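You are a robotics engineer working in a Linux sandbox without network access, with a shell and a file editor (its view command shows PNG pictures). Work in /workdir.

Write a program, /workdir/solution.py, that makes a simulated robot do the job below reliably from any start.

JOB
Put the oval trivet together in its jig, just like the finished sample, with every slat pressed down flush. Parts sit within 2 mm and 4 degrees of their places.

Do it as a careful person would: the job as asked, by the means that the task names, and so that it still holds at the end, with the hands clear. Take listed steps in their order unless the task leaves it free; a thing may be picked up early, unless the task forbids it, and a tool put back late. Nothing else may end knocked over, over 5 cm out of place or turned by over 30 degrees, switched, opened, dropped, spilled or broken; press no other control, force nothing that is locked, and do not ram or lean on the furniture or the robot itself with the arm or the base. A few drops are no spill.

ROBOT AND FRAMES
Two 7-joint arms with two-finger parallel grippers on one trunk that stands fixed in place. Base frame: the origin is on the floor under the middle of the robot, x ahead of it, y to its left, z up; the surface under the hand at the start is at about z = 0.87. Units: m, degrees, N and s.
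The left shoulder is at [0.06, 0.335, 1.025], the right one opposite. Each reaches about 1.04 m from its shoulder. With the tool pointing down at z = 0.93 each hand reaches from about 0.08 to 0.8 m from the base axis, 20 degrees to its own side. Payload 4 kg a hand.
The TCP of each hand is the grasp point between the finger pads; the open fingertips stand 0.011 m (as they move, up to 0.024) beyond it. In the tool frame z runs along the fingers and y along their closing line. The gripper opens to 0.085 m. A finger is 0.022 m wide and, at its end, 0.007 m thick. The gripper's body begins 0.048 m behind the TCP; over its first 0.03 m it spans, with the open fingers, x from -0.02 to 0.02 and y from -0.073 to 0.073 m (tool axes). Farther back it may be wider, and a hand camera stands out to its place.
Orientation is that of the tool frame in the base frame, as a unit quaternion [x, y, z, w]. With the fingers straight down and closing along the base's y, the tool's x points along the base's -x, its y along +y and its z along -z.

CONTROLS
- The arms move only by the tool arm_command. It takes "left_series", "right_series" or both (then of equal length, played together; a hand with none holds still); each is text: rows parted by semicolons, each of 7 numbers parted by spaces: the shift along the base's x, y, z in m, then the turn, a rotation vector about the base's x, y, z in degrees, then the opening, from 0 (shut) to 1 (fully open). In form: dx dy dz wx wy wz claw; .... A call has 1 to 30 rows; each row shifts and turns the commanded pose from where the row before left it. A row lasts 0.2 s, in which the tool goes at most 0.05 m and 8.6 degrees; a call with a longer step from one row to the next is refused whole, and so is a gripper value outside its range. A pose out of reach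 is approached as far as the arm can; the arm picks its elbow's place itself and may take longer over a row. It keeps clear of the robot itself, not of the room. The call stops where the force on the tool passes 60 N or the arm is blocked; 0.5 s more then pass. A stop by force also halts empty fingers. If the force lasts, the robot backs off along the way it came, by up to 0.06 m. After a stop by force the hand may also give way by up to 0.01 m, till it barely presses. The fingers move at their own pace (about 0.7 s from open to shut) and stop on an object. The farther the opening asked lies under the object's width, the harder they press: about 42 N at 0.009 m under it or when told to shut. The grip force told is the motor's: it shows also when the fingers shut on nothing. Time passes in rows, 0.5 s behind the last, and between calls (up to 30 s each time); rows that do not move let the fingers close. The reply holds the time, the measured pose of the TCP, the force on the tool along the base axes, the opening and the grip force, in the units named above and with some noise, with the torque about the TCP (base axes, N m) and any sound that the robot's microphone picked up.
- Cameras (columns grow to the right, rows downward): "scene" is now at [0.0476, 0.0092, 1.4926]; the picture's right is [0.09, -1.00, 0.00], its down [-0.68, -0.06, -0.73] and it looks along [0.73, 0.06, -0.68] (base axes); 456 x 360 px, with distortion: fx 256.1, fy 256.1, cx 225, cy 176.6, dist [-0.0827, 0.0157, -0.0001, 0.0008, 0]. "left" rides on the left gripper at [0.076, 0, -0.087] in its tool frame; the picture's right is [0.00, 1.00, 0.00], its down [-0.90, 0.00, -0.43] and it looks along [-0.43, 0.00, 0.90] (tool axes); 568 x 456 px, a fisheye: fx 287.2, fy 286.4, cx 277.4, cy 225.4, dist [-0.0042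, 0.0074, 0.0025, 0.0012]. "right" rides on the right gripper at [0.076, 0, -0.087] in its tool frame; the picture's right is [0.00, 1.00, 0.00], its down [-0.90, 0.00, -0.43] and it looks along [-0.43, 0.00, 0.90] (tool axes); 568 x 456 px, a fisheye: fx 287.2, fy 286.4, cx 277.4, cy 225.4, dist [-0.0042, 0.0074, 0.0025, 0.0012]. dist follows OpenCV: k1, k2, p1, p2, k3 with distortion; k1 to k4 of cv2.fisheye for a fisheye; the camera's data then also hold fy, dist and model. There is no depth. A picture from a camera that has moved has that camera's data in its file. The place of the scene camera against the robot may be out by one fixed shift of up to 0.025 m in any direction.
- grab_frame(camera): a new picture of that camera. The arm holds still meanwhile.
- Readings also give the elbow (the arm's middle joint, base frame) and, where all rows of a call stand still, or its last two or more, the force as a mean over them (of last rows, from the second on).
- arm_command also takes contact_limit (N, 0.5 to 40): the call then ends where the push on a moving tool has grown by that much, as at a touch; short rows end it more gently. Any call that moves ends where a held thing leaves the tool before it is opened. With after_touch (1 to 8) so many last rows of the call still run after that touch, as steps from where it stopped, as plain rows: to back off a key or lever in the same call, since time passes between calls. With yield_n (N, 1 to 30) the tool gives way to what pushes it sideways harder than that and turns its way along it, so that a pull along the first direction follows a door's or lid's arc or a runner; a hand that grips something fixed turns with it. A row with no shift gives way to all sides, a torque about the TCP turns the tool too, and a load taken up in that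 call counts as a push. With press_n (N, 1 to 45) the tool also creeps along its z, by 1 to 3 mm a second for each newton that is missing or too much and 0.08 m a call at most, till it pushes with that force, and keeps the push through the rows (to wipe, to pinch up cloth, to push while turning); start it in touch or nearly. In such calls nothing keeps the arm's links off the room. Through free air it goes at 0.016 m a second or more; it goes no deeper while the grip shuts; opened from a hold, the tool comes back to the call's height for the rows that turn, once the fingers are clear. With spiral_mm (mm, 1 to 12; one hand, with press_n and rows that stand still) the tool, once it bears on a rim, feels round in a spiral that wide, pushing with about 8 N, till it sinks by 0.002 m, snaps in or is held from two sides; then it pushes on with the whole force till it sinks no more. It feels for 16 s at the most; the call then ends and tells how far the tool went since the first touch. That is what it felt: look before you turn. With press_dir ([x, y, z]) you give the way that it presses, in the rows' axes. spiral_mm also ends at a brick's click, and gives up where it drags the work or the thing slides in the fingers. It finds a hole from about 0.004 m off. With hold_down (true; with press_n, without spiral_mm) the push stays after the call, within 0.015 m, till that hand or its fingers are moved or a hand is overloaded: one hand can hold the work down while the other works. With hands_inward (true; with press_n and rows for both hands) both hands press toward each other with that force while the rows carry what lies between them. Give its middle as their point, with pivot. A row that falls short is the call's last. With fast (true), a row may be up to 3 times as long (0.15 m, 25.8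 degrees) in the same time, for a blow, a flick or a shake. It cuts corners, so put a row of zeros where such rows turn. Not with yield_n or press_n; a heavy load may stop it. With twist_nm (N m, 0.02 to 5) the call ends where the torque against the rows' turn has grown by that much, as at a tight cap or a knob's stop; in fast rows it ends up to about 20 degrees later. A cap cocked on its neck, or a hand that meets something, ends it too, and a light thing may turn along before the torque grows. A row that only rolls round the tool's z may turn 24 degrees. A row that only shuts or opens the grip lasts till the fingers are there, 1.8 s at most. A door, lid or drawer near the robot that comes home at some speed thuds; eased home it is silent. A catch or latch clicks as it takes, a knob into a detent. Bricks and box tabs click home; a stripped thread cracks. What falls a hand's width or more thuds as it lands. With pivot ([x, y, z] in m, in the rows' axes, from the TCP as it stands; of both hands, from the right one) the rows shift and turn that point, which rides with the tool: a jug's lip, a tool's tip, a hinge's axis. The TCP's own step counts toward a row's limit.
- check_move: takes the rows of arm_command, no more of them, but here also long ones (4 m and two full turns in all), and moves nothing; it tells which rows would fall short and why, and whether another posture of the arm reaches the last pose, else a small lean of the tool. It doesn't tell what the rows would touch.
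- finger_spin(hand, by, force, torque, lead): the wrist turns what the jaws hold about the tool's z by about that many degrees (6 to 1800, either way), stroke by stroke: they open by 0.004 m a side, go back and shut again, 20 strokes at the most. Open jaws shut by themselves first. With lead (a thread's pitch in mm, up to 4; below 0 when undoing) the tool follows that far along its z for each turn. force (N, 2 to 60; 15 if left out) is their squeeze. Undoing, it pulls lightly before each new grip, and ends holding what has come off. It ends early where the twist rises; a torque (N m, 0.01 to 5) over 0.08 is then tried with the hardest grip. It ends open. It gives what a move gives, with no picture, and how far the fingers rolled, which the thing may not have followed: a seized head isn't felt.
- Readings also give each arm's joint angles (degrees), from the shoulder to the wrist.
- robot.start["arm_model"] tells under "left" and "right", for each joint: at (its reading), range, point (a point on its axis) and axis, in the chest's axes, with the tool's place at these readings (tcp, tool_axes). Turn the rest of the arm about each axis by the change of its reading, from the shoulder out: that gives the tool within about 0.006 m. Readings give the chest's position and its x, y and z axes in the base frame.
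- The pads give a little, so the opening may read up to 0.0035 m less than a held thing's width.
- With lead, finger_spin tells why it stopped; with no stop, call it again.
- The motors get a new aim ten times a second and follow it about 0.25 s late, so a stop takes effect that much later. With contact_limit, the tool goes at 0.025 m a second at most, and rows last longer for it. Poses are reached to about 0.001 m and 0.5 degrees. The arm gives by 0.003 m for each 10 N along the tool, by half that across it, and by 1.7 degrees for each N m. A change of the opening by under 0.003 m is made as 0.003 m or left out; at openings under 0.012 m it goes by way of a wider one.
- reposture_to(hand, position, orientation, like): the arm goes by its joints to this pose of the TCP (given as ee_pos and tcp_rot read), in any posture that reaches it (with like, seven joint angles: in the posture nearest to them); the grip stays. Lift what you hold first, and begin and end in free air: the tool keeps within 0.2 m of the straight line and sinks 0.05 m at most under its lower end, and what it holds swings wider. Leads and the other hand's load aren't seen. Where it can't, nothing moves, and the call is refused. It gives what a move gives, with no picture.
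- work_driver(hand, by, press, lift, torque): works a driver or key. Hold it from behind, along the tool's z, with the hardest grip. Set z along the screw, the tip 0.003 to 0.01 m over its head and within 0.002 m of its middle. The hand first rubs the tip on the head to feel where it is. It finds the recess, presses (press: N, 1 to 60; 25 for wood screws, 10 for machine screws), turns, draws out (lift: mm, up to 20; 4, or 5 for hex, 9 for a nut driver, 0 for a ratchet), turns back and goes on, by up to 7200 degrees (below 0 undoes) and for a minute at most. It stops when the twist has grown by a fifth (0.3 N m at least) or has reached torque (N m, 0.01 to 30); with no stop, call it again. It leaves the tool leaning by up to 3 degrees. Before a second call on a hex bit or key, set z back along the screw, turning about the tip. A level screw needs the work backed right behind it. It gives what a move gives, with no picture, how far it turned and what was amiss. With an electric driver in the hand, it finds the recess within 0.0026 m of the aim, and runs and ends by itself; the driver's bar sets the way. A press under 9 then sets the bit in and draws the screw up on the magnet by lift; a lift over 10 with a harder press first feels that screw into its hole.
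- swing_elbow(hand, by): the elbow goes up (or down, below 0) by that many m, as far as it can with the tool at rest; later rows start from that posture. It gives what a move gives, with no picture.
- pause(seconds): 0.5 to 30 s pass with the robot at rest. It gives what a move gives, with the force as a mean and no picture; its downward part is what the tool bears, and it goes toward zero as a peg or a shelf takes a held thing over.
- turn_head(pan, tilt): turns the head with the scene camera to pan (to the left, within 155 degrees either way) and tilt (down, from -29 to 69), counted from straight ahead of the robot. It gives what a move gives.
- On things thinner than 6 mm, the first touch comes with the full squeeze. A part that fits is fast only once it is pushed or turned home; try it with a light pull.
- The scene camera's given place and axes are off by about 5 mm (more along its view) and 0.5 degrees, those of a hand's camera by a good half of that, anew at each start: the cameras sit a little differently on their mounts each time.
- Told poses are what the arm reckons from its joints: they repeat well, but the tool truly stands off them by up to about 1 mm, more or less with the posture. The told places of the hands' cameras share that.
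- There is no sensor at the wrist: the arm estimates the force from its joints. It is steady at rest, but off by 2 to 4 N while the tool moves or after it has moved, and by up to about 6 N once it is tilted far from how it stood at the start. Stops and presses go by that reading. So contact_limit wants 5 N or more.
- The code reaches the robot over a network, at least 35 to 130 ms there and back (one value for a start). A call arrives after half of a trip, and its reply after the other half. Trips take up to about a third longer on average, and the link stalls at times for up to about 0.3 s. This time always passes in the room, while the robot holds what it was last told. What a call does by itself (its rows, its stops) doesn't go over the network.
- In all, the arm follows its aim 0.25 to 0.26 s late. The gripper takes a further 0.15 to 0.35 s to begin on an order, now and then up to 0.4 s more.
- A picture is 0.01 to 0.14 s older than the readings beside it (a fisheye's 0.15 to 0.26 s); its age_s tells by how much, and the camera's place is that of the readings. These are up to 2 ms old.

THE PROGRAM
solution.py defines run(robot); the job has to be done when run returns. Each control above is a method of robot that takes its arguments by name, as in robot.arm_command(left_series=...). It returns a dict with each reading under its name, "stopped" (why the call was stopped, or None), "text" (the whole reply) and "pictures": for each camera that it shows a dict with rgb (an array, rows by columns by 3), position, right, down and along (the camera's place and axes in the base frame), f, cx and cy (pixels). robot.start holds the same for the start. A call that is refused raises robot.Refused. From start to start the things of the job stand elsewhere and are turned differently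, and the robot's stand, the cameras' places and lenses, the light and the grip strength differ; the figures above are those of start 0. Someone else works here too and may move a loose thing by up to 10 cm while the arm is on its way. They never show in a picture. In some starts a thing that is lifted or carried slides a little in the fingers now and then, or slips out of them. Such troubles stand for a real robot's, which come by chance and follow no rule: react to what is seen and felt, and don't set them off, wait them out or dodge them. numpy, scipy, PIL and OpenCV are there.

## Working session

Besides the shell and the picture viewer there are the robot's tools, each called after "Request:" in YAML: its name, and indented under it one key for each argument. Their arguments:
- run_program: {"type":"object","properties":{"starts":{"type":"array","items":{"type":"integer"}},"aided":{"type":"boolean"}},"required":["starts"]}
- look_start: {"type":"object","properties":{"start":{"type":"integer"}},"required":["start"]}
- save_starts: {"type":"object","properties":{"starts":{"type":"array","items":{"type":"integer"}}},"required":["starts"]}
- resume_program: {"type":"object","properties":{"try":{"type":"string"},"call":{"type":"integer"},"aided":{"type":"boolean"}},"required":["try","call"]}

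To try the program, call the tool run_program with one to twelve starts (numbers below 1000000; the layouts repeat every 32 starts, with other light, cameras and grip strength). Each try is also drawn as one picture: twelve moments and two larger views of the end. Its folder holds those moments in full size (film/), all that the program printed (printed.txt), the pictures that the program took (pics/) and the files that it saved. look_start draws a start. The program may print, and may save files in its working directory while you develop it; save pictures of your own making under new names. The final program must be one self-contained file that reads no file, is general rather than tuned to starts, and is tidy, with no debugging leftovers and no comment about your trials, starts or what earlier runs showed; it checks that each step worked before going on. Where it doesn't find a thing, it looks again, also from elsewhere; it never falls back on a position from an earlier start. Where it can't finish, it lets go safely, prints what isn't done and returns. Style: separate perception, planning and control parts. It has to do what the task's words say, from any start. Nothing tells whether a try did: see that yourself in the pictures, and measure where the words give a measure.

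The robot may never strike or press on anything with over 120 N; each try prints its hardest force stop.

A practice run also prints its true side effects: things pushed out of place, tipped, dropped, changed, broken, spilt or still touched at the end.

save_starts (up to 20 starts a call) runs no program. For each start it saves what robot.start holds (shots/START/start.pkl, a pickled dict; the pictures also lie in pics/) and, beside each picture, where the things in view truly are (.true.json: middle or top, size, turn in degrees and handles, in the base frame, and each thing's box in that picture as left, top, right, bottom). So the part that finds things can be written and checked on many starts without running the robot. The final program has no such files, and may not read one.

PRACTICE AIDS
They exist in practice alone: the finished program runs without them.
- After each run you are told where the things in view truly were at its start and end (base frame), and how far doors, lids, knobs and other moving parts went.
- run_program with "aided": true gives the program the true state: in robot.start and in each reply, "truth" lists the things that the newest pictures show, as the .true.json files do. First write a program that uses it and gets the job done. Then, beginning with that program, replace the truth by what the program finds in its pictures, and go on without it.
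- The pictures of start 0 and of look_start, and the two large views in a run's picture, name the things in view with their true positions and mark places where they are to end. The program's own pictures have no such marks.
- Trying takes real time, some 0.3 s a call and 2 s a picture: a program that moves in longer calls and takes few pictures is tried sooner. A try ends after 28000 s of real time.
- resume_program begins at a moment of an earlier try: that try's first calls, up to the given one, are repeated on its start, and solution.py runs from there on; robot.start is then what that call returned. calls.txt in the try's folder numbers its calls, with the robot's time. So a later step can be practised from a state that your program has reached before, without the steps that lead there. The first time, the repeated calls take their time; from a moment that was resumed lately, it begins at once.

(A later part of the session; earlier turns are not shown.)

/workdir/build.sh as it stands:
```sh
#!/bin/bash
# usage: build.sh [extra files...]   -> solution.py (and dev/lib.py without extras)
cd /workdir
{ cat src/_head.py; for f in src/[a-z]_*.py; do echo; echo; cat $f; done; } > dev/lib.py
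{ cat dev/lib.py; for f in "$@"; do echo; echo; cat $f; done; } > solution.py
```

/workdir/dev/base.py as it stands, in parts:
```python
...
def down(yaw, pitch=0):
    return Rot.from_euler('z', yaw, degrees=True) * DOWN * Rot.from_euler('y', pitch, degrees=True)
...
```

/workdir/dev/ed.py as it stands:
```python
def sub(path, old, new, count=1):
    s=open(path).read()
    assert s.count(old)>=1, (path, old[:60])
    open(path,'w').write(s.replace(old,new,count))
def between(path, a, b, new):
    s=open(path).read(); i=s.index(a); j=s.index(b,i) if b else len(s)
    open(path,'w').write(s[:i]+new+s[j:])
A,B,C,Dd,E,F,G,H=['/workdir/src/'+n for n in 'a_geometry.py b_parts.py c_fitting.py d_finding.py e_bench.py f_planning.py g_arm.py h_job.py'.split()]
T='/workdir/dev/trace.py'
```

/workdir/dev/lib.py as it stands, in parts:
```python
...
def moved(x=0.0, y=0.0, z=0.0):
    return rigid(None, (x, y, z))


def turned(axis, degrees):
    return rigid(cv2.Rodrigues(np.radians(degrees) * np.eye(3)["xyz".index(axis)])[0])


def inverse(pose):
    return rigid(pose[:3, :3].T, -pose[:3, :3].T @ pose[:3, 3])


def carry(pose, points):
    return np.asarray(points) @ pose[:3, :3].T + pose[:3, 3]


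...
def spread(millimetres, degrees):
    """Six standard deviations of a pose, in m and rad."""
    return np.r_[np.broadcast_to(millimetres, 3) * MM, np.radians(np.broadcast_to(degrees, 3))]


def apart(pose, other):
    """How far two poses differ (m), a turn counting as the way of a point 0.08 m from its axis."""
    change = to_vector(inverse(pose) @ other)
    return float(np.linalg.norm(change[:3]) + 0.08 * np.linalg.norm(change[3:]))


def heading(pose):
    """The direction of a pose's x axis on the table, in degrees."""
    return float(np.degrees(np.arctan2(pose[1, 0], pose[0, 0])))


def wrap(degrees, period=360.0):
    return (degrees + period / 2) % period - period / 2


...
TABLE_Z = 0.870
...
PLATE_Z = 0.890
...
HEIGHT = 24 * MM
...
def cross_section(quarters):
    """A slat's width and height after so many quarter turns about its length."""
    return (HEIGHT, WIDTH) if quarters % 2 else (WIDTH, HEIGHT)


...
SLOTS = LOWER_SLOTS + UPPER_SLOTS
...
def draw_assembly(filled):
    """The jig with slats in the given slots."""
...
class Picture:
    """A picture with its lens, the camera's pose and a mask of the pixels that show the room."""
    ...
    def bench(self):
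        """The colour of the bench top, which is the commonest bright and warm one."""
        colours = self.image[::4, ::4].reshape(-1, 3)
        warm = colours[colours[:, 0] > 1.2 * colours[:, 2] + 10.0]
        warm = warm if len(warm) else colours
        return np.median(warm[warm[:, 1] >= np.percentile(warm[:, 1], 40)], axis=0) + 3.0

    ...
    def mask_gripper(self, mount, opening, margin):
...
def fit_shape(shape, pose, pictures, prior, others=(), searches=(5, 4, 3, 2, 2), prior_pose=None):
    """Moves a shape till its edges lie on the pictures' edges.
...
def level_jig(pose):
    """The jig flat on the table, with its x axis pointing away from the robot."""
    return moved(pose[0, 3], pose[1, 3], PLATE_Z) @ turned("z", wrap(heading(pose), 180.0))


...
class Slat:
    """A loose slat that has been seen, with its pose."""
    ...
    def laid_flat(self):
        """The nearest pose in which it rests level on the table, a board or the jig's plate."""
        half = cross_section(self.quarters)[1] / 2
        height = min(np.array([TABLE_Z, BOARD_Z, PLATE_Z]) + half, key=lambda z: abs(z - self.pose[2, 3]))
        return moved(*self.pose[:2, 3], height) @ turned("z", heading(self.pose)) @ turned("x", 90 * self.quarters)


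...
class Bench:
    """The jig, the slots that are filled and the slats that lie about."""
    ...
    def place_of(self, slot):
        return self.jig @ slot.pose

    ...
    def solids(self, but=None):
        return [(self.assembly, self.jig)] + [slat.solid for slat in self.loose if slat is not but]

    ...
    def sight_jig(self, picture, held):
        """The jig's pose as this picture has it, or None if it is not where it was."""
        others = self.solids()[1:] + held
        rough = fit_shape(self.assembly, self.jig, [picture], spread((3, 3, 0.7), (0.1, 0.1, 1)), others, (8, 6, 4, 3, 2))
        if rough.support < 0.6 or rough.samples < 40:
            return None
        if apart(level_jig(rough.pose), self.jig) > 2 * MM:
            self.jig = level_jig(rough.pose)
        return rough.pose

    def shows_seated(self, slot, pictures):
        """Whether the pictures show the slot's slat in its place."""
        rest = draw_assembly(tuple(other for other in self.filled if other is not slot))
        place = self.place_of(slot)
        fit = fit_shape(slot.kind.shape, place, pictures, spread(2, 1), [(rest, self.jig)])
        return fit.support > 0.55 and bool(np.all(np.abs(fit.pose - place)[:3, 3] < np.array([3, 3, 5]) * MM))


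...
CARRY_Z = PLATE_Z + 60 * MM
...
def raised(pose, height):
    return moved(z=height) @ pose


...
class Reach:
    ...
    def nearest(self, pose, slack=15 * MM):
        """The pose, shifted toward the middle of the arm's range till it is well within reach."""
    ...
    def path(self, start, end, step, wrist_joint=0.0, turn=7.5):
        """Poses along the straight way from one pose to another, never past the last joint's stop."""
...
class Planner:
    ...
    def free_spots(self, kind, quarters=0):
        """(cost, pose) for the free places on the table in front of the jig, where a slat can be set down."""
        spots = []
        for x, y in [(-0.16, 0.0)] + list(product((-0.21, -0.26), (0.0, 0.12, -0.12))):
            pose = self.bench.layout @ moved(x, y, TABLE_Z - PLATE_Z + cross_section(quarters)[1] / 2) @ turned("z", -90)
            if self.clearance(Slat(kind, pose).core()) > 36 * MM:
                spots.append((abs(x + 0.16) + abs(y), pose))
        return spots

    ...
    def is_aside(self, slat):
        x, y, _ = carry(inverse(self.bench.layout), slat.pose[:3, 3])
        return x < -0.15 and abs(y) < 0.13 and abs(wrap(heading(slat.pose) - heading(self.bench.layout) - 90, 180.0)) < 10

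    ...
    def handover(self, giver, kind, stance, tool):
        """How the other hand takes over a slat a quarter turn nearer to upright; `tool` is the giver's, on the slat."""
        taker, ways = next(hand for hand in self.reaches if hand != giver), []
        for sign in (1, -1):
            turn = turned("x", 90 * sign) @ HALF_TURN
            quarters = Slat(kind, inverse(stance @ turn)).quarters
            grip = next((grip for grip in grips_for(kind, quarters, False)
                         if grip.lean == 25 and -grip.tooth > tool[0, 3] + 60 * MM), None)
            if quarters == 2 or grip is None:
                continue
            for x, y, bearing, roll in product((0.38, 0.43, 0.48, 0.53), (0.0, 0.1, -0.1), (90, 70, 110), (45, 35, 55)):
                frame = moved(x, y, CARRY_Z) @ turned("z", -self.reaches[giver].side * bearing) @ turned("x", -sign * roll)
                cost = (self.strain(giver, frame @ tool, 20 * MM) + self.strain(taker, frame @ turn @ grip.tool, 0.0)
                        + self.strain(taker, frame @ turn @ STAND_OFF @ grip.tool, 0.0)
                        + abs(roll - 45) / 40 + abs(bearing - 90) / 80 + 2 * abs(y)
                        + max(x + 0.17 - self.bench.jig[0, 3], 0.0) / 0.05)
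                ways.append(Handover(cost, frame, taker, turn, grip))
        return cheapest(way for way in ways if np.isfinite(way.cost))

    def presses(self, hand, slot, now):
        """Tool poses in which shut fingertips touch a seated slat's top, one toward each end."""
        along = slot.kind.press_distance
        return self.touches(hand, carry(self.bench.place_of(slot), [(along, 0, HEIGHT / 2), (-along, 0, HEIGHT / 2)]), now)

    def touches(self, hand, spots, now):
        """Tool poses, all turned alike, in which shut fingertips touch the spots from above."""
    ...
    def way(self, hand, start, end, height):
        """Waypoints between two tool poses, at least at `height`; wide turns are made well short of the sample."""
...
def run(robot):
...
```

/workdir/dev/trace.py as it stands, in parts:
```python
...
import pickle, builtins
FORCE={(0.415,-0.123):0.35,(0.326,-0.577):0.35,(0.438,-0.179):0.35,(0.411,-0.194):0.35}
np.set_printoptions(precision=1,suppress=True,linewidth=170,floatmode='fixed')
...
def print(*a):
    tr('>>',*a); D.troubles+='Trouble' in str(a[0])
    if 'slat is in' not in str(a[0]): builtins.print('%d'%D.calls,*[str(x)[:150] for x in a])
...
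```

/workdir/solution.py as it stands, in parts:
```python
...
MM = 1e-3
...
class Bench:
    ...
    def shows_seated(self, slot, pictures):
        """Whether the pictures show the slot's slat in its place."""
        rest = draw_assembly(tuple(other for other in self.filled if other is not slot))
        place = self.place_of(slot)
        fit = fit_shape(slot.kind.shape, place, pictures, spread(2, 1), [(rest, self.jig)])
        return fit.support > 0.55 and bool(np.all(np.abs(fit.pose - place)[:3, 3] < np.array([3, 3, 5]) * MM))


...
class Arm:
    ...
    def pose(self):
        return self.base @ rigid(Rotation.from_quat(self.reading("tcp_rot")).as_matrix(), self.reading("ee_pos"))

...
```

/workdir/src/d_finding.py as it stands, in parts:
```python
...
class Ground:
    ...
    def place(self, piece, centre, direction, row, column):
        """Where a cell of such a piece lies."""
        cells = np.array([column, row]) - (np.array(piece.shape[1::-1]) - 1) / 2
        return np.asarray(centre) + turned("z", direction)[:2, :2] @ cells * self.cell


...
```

```bash
cd /workdir/dev; cat > logs.py <<'E'
import pickle,glob,os,json,cv2,numpy as np
import lib
from lib import *
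def load(run):
    d='/workdir/runs/'+run
    L=pickle.load(open(d+'/log.pkl','rb'))
    P=[p for p in glob.glob(d+'/pics/*.png') if not os.path.basename(p).startswith('000')]
    P=sorted(P,key=lambda p:int(os.path.basename(p).split('_')[0]))
    for l,p in zip(L,P): l['file']=p; assert l['hand'] in p
    return L
def pic(l):
    data=json.load(open(l['file'][:-4]+'.json')); data['rgb']=cv2.imread(l['file'])[...,::-1]
    p=Picture(data); p.pose=l['pose']; p.mask_gripper(l['mount'],l['op'],4); return p
def groups(L):
    g=[]
    for l in L:
        if l['op']>0.08 and l['jig'] is not None and l['held'] is None:
            if g and l['call']-g[-1][-1]['call']<=4 and g[-1][-1]['hand']==l['hand'] and len(g[-1])<5: g[-1].append(l)
            else: g.append([l])
    return [x for x in g if len(x)==5]
E
cat > t20.py <<'E'
from logs import *
import sys
from multiprocessing import Pool
def job(run):
    out=[]
    L=load(run)
    for g in groups(L):
        c=np.mean([l['pose'][:2,3] for l in g],axis=0); jig=g[0]['jig']
        if np.linalg.norm(c-jig[:2,3])>0.09 or not g[0]['filled']: continue
        P=[pic(l) for l in g]; b=Bench(jig); f=[SLOTS[i] for i in g[0]['filled']]
        s=''
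        for i,slot in enumerate(SLOTS):
            if slot.kind.upper and len(f)<5: continue
            b.filled=f+[slot]*(slot not in f)
            rest = draw_assembly(tuple(o for o in b.filled if o is not slot)); place=b.place_of(slot)
            fit = fit_shape(slot.kind.shape, place, P, spread(2, 1), [(rest, b.jig)])
            s+=' %s%d:%.2f/%.2f%s'%('+' if slot in f else '-',i,fit.support,fit.detail,'' if b.shows_seated(slot,P)==(slot in f) else '!!')
        out.append('%s %d%s'%(run[4:],g[0]['call'],s))
    return out[:3]+out[3:][-1:]
if __name__=='__main__':
    for o in Pool(4).map(job,['017_start%d'%k for k in (0,6,8,11,3,12)]): print('\n'.join(o))
E
nproc; timeout 550 python3 t20.py
```

```text
2
start0 169 +0:0.86/0.75 -1:0.11/0.15 -2:0.09/0.11 -3:0.10/0.16 -4:0.10/0.11
start0 649 +0:0.83/0.72 +1:0.86/0.74 +2:0.82/0.73 +3:0.81/0.71 +4:0.84/0.71 +5:0.82/0.85 +6:0.76/0.73 -7:0.21/0.16 -8:0.40/0.35 -9:0.25/0.20 -10:0.38/0.22 -11:0.34/0.15
start0 660 +0:0.82/0.68 +1:0.88/0.76 +2:0.83/0.73 +3:0.81/0.69 +4:0.81/0.64 +5:0.82/0.83 +6:0.77/0.85 -7:0.23/0.19 -8:0.41/0.29 -9:0.38/0.17 -10:0.33/0.13 -11:0.34/0.23
start0 942 +0:0.80/0.72 +1:0.84/0.64 +2:0.79/0.68 +3:0.71/0.52 +4:0.73/0.56 +5:0.84/0.87 +6:0.89/0.83 +7:0.78/0.85 +8:0.88/0.80 +9:0.82/0.80 +10:0.80/0.79 +11:0.85/0.79
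start6 172 +0:0.88/0.79 -1:0.14/0.16 -2:0.12/0.13 -3:0.09/0.11 -4:0.09/0.14
start6 327 +0:0.78/0.61 +1:0.82/0.75 +2:0.84/0.76 +3:0.81/0.71 +4:0.75/0.66 -5:0.63/0.56 -6:0.28/0.17 -7:0.22/0.26 -8:0.40/0.17 -9:0.35/0.20 -10:0.33/0.19 -11:0.36/0.15
start6 353 +0:0.80/0.75 +1:0.82/0.80!! +2:0.80/0.76 +3:0.83/0.77 +4:0.73/0.63 -5:0.48/0.20 -6:0.26/0.17 -7:0.35/0.16 -8:0.41/0.31 -9:0.36/0.25 -10:0.31/0.17 -11:0.35/0.17
start6 1045 +0:0.89/0.83 +1:0.10/0.12!! +2:0.88/0.81 +3:0.81/0.74 +4:0.23/0.27!! -5:0.19/0.05 -6:0.33/0.30 -7:0.21/0.20 -8:0.33/0.13 -9:0.27/0.12 -10:0.36/0.33 -11:0.33/0.23
start8 302 +0:0.82/0.71 +1:0.81/0.72 +2:0.79/0.72 +3:0.80/0.69 +4:0.74/0.63 -5:0.25/0.21 -6:0.39/0.32 -7:0.27/0.21 -8:0.44/0.35 -9:0.40/0.19 -10:0.38/0.25 -11:0.36/0.19
start8 439 +0:0.88/0.75 +1:0.78/0.67 +2:0.79/0.69 +3:0.78/0.65 +4:0.77/0.62 +5:0.89/0.93 +6:0.83/0.82 -7:0.25/0.19 -8:0.46/0.22 -9:0.32/0.18 -10:0.51/0.18 -11:0.40/0.23
start8 667 +0:0.85/0.67 +1:0.89/0.74 +2:0.83/0.73 +3:0.78/0.61 +4:0.77/0.61 +5:0.85/0.93 +6:0.82/0.88 +7:0.80/0.88 +8:0.81/0.81 -9:0.42/0.19 +10:0.79/0.82 +11:0.83/0.88
start8 1013 +0:0.87/0.72 +1:0.87/0.68 +2:0.87/0.75 +3:0.79/0.60 +4:0.74/0.56 +5:0.88/0.93 +6:0.82/0.92 +7:0.83/0.83 +8:0.80/0.79 +9:0.84/0.86 +10:0.85/0.90 +11:0.83/0.90
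start11 488 +0:0.81/0.75 +1:0.81/0.76 +2:0.75/0.71 +3:0.82/0.76 +4:0.79/0.67 -5:0.27/0.24 -6:0.28/0.23 -7:0.27/0.22 -8:0.51/0.24 -9:0.36/0.16 -10:0.46/0.30 -11:0.36/0.16
start11 572 +0:0.85/0.78 +1:0.77/0.68 +2:0.75/0.72 +3:0.76/0.69 +4:0.70/0.60 +5:0.84/0.83 -6:0.26/0.22 -7:0.33/0.24 -8:0.36/0.24 -9:0.37/0.16 -10:0.44/0.21 -11:0.35/0.13
start11 658 +0:0.71/0.64 +1:0.76/0.70 +2:0.77/0.75 +3:0.77/0.69 +4:0.74/0.65 +5:0.85/0.92 +6:0.79/0.85 -7:0.68/0.16 -8:0.39/0.23 -9:0.36/0.20 -10:0.33/0.15 -11:0.30/0.19
start3 599 +0:0.85/0.70 +1:0.80/0.61 +2:0.82/0.73 +3:0.72/0.50 +4:0.66/0.45 +5:0.85/0.94 +6:0.82/0.89 +7:0.78/0.78 +8:0.86/0.88 +9:0.83/0.86 +10:0.84/0.88 +11:0.82/0.85
start12 688 +0:0.83/0.61 +1:0.83/0.62 +2:0.87/0.75 +3:0.71/0.47 +4:0.74/0.51 +5:0.88/0.82 +6:0.86/0.91 +7:0.74/0.81 +8:0.87/0.75 +9:0.84/0.76 +10:0.78/0.79 +11:0.77/0.86
```

```bash
cd /workdir/dev; python3 - <<'E'
from ed import *
sub(E,'''        return fit.support > 0.55 and bool(np.all(np.abs(fit.pose - place)[:3, 3] < np.array([3, 3, 5]) * MM))''',
'''        off = fit.pose[:3, 3] - place[:3, 3]
        return fit.support + fit.detail > 0.95 and np.hypot(*off[:2]) < 3 * MM and abs(off[2]) < 5 * MM''')
E
cd ..; ./build.sh; awk 'length>120{print FILENAME": "FNR": "$0}' src/*.py; python3 -m pyflakes solution.py 2>&1 | head; sed -n 75,158p src/c_fitting.py; tail -3 src/d_finding.py
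```

```text
src/a_geometry.py: 65:     return np.degrees(np.arccos(np.clip((side ** 2 + other_side ** 2 - opposite ** 2) / (2 * side * other_side), -1, 1)))
src/d_finding.py: 234:     flat = fit_shape(kind.shape, Slat(kind, fit.pose).laid_flat(), pictures, spread(2, 0.5) * [1, 1, 0.02, 0.05, 0.02, 1],
src/e_bench.py: 83:         rough = fit_shape(self.assembly, self.jig, [picture], spread((3, 3, 0.7), (0.1, 0.1, 1)), others, (8, 6, 4, 3, 2))
src/f_planning.py: 260:             pose = self.bench.layout @ moved(x, y, TABLE_Z - PLATE_Z + cross_section(quarters)[1] / 2) @ turned("z", -90)
src/f_planning.py: 320:         return x < -0.15 and abs(y) < 0.13 and abs(wrap(heading(slat.pose) - heading(self.bench.layout) - 90, 180.0)) < 10
src/f_planning.py: 343:                 frame = moved(x, y, CARRY_Z) @ turned("z", -self.reaches[giver].side * bearing) @ turned("x", -sign * roll)
src/f_planning.py: 354:         return self.touches(hand, carry(self.bench.place_of(slot), [(along, 0, HEIGHT / 2), (-along, 0, HEIGHT / 2)]), now)
src/f_planning.py: 411:         ways = [(apart(wish, reach.nearest(wish)) + 0.01 * rank, reach.nearest(wish)) for rank, wish in enumerate(wishes)]
src/h_job.py: 266:         self.bench.loose.append(Slat(slat.kind, Slat(slat.kind, raised(slat.pose, spot[2, 3] - slat.pose[2, 3])).laid_flat()))
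python3.13: No module named pyflakes
        to_camera = inverse(picture.pose) @ pose
        eye = inverse(to_camera)[:3, 3]
        sight = eye - shape.points
        reach = np.linalg.norm(sight, axis=1)
        facing = np.einsum("nfk,nk->nf", shape.normals, sight) / reach[:, None]
        sideways = unit(np.cross(shape.tangents, sight))
        sideways *= np.sign(np.einsum("nfk,nk->n", shape.normals, sideways))[:, None]
        points = shape.points + shape.radii[:, None] * sideways
        slant = np.maximum(np.linalg.norm(np.cross(shape.tangents, sight), axis=1) / reach, 1e-6)
        face_pixels = facing * shape.widths * (picture.focal[0] / reach / slant)[:, None]
        crowded = ((face_pixels > 0.7) & (face_pixels < 2.8)).any(axis=1)
        fronts = (facing > 0).sum(axis=1)
        keep = np.where(shape.radii > 0, fronts == 1, fronts > 0) & ~crowded & (slant > 0.3)
        keep &= picture.shows(picture.pixels(carry(to_camera, points)))
        index = np.flatnonzero(keep)
        index = index[~hidden_by(grown(shape.boxes, -0.15 * MM - 0.35 * shape.rounding), eye, points[index])]
        for other, other_pose in others:
            into = inverse(other_pose) @ pose
            lifted = points[index] + 1.5 * MM * unit(sight[index])
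            index = index[~hidden_by(grown(other.boxes, 0.3 * MM), carry(into, eye), carry(into, lifted))]
        self.index, self.points, self.tangents = index, points[index], shape.tangents[index]

    def measure(self, pose, search):
        """Looks up to `search` pixels to either side of each sample for the picture's edge.

        Gives how far off it lies (pixels), its contrast, and how a small change of the pose
        would move the sample toward it.
        """
        picture, step = self.picture, 0.5
        to_camera = inverse(picture.pose) @ pose
        nudged = self.points + np.vstack([np.zeros(3), 1e-5 * np.eye(3)])[:, None]
        at = picture.pixels(carry(to_camera, nudged))
        slopes = (at[1:] - at[0]) / 1e-5
        along = unit(np.einsum("knp,nk->np", slopes, self.tangents))
        normal = along[:, ::-1] * [1, -1]
        gradient = np.einsum("knp,np->nk", slopes, normal)
        offsets = np.arange(-search - 3 * step, search + 3.1 * step, step)
        line = at[0][:, None] + offsets[:, None] * normal[:, None]
        profile = sum(picture.colours(line + slide * along[:, None]) for slide in (-1.2, 0.0, 1.2)) / 3
        change = np.linalg.norm(profile[:, 4:] - profile[:, :-4], axis=2)
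        change /= np.linalg.norm(profile, axis=2).mean(axis=1, keepdims=True) + 25.0
        before, middle, after = change[:, :-2], change[:, 1:-1], change[:, 2:]
        offsets = offsets[3:-3]
        peaks = np.where((middle >= before) & (middle > after), middle, 0.0)
        best = np.argmax(np.sqrt(peaks) * np.exp(-0.5 * (offsets / (0.8 * search)) ** 2), axis=1)
        pick = np.arange(len(best)), best
        bend = np.minimum(before[pick] - 2 * middle[pick] + after[pick], -1e-9)
        miss = offsets[best] + step * np.clip(0.5 * (before[pick] - after[pick]) / bend, -0.5, 0.5)
        return miss, peaks[pick], np.hstack([gradient, np.cross(self.points, gradient)])


class Fit(NamedTuple):
    pose: np.ndarray
    support: float
    detail: float
    samples: int


def fit_shape(shape, pose, pictures, prior, others=(), searches=(5, 4, 3, 2, 2), prior_pose=None):
    """Moves a shape till its edges lie on the pictures' edges.

    `prior` holds the six standard deviations of the pose, in the shape's own axes. `support` is
    the share of the expected edge samples that were found within a pixel, `detail` the same for
    the edges that cross the shape's x axis.
    """
    prior_pose = pose if prior_pose is None else prior_pose
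    stiffness = np.diag(prior ** -2.0)
    for turn, search in enumerate(searches):
        if turn % 2 == 0:
            outlines = [Outline(shape, pose, picture, others) for picture in pictures]
        measured = [outline.measure(pose, search) for outline in outlines if len(outline.index)]
        if not measured:
            return Fit(pose, 0.0, 0.0, 0)
        miss, contrast, jacobian = (np.concatenate(part) for part in zip(*measured))
        trust = np.clip((contrast - 0.025) / 0.1, 0.0, 1.0)
        drift, change = to_vector(inverse(prior_pose) @ pose), np.zeros(6)
        for scale in np.array([0.6, 0.35, 0.2, 0.2]) * search:
            weight = trust / (1 + ((miss - jacobian @ change) / scale) ** 2) / 0.6 ** 2
            information = jacobian.T @ (weight[:, None] * jacobian)
            change = np.linalg.solve(information + stiffness, jacobian.T @ (weight * miss) - stiffness @ drift)
        pose = pose @ from_vector(change)
    found = (np.abs(miss - jacobian @ change) < 1.0) & (contrast > 0.045)
    crossing = np.concatenate([np.abs(outline.tangents[:, 0]) < 0.5 for outline in outlines])
    return Fit(pose, float(found.mean()), found[crossing].sum() / max(crossing.sum(), 1), len(found))
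            if possible(guess) and off_colour(guess, pictures) < 5.0:
                found.append(examine(guess, pictures, solids))
    return sorted(filter(None, found), key=lambda slat: -slat.merit)
```

```bash
cd /workdir/dev; grep -n "prior_pose" ../src/*.py; python3 - <<'E'
from ed import *
sub(A,'''    return np.degrees(np.arccos(np.clip((side ** 2 + other_side ** 2 - opposite ** 2) / (2 * side * other_side), -1, 1)))''',
'''    cosine = (side ** 2 + other_side ** 2 - opposite ** 2) / (2 * side * other_side)
    return np.degrees(np.arccos(np.clip(cosine, -1, 1)))''')
sub(Dd,'''    flat = fit_shape(kind.shape, Slat(kind, fit.pose).laid_flat(), pictures, spread(2, 0.5) * [1, 1, 0.02, 0.05, 0.02, 1],
                     solids, (3, 2, 2))
''','''    stays_level = spread(2, 0.5) * [1, 1, 0.02, 0.05, 0.02, 1]
    flat = fit_shape(kind.shape, Slat(kind, fit.pose).laid_flat(), pictures, stays_level, solids, (3, 2, 2))
''')
sub(E,'''        others = self.solids()[1:] + held
        rough = fit_shape(self.assembly, self.jig, [picture], spread((3, 3, 0.7), (0.1, 0.1, 1)), others, (8, 6, 4, 3, 2))
        if rough.support < 0.6 or rough.samples < 40:
            return None
        if apart(level_jig(rough.pose), self.jig) > 2 * MM:
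            self.jig = level_jig(rough.pose)
        return rough.pose''','''        others = self.solids()[1:] + held
        fit = fit_shape(self.assembly, self.jig, [picture], spread((3, 3, 0.7), (0.1, 0.1, 1)), others, (8, 6, 4, 3, 2))
        if fit.support < 0.6 or fit.samples < 40:
            return None
        if apart(level_jig(fit.pose), self.jig) > 2 * MM:
            self.jig = level_jig(fit.pose)
        return fit.pose''')
sub(F,'''        spots = []
        for x, y in [(-0.16, 0.0)]''','''        spots, height = [], TABLE_Z - PLATE_Z + cross_section(quarters)[1] / 2
        for x, y in [(-0.16, 0.0)]''')
sub(F,'''moved(x, y, TABLE_Z - PLATE_Z + cross_section(quarters)[1] / 2) @''','''moved(x, y, height) @''')
sub(F,'''        x, y, _ = carry(inverse(self.bench.layout), slat.pose[:3, 3])
        return x < -0.15 and abs(y) < 0.13 and abs(wrap(heading(slat.pose) - heading(self.bench.layout) - 90, 180.0)) < 10''',
'''        """Whether a slat lies squarely on one of the spots for setting slats down."""
        pose = inverse(self.bench.layout) @ slat.pose
        return pose[0, 3] < -0.15 and abs(pose[1, 3]) < 0.13 and abs(wrap(heading(pose) - 90, 180.0)) < 10''')
sub(F,'''                frame = moved(x, y, CARRY_Z) @ turned("z", -self.reaches[giver].side * bearing) @ turned("x", -sign * roll)''',
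'''                frame = moved(x, y, CARRY_Z) @ turned("z", -side * bearing) @ turned("x", -sign * roll)''')
sub(F,'''        taker, ways = next(hand for hand in self.reaches if hand != giver), []''','''        taker, side, ways = next(hand for hand in self.reaches if hand != giver), self.reaches[giver].side, []''')
sub(F,'''        along = slot.kind.press_distance
        return self.touches(hand, carry(self.bench.place_of(slot), [(along, 0, HEIGHT / 2), (-along, 0, HEIGHT / 2)]), now)''',
'''        spots = [(end * slot.kind.press_distance, 0.0, HEIGHT / 2) for end in (1, -1)]
        return self.touches(hand, carry(self.bench.place_of(slot), spots), now)''')
sub(F,'''        ways = [(apart(wish, reach.nearest(wish)) + 0.01 * rank, reach.nearest(wish)) for rank, wish in enumerate(wishes)]
        poses.append(min(ways, key=lambda way: way[0])[1])''','''        costs = [apart(wish, reach.nearest(wish)) + 0.01 * rank for rank, wish in enumerate(wishes)]
        poses.append(reach.nearest(wishes[np.argmin(costs)]))''')
sub(H,'''        self.bench.loose.append(Slat(slat.kind, Slat(slat.kind, raised(slat.pose, spot[2, 3] - slat.pose[2, 3])).laid_flat()))''',
'''        slat.pose[2, 3] = spot[2, 3]
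        self.bench.loose.append(Slat(slat.kind, slat.laid_flat()))''')
sub(C,'''searches=(5, 4, 3, 2, 2), prior_pose=None):''','''searches=(5, 4, 3, 2, 2)):''')
sub(C,'''    prior_pose = pose if prior_pose is None else prior_pose
    stiffness = np.diag(prior ** -2.0)''','''    prior_pose, stiffness = pose, np.diag(prior ** -2.0)''')
sub(T,'''FORCE={(0.415,-0.123):0.35,(0.326,-0.577):0.35,(0.438,-0.179):0.35,(0.411,-0.194):0.35}''','''FORCE_ALL={(0.415,-0.123):0.35,(0.326,-0.577):0.35,(0.438,-0.179):0.35,(0.411,-0.194):0.35}
FORCE=FORCE_ALL''')
E
cd ..; ./build.sh dev/trace.py;  awk 'length>120{print FILENAME": "FNR": "$0}' src/*.py; python3 -c "import solution"; grep -h "^key" runs/017_start{0,6,8,11}/printed.txt
```

```text
../src/c_fitting.py:133:def fit_shape(shape, pose, pictures, prior, others=(), searches=(5, 4, 3, 2, 2), prior_pose=None):
../src/c_fitting.py:140:    prior_pose = pose if prior_pose is None else prior_pose
../src/c_fitting.py:150:        drift, change = to_vector(inverse(prior_pose) @ pose), np.zeros(6)
key (0.415, -0.123) 0.35
key (0.326, -0.577) 0.35
key (0.438, -0.179) 0.35
key (0.411, -0.194) 0.35
```

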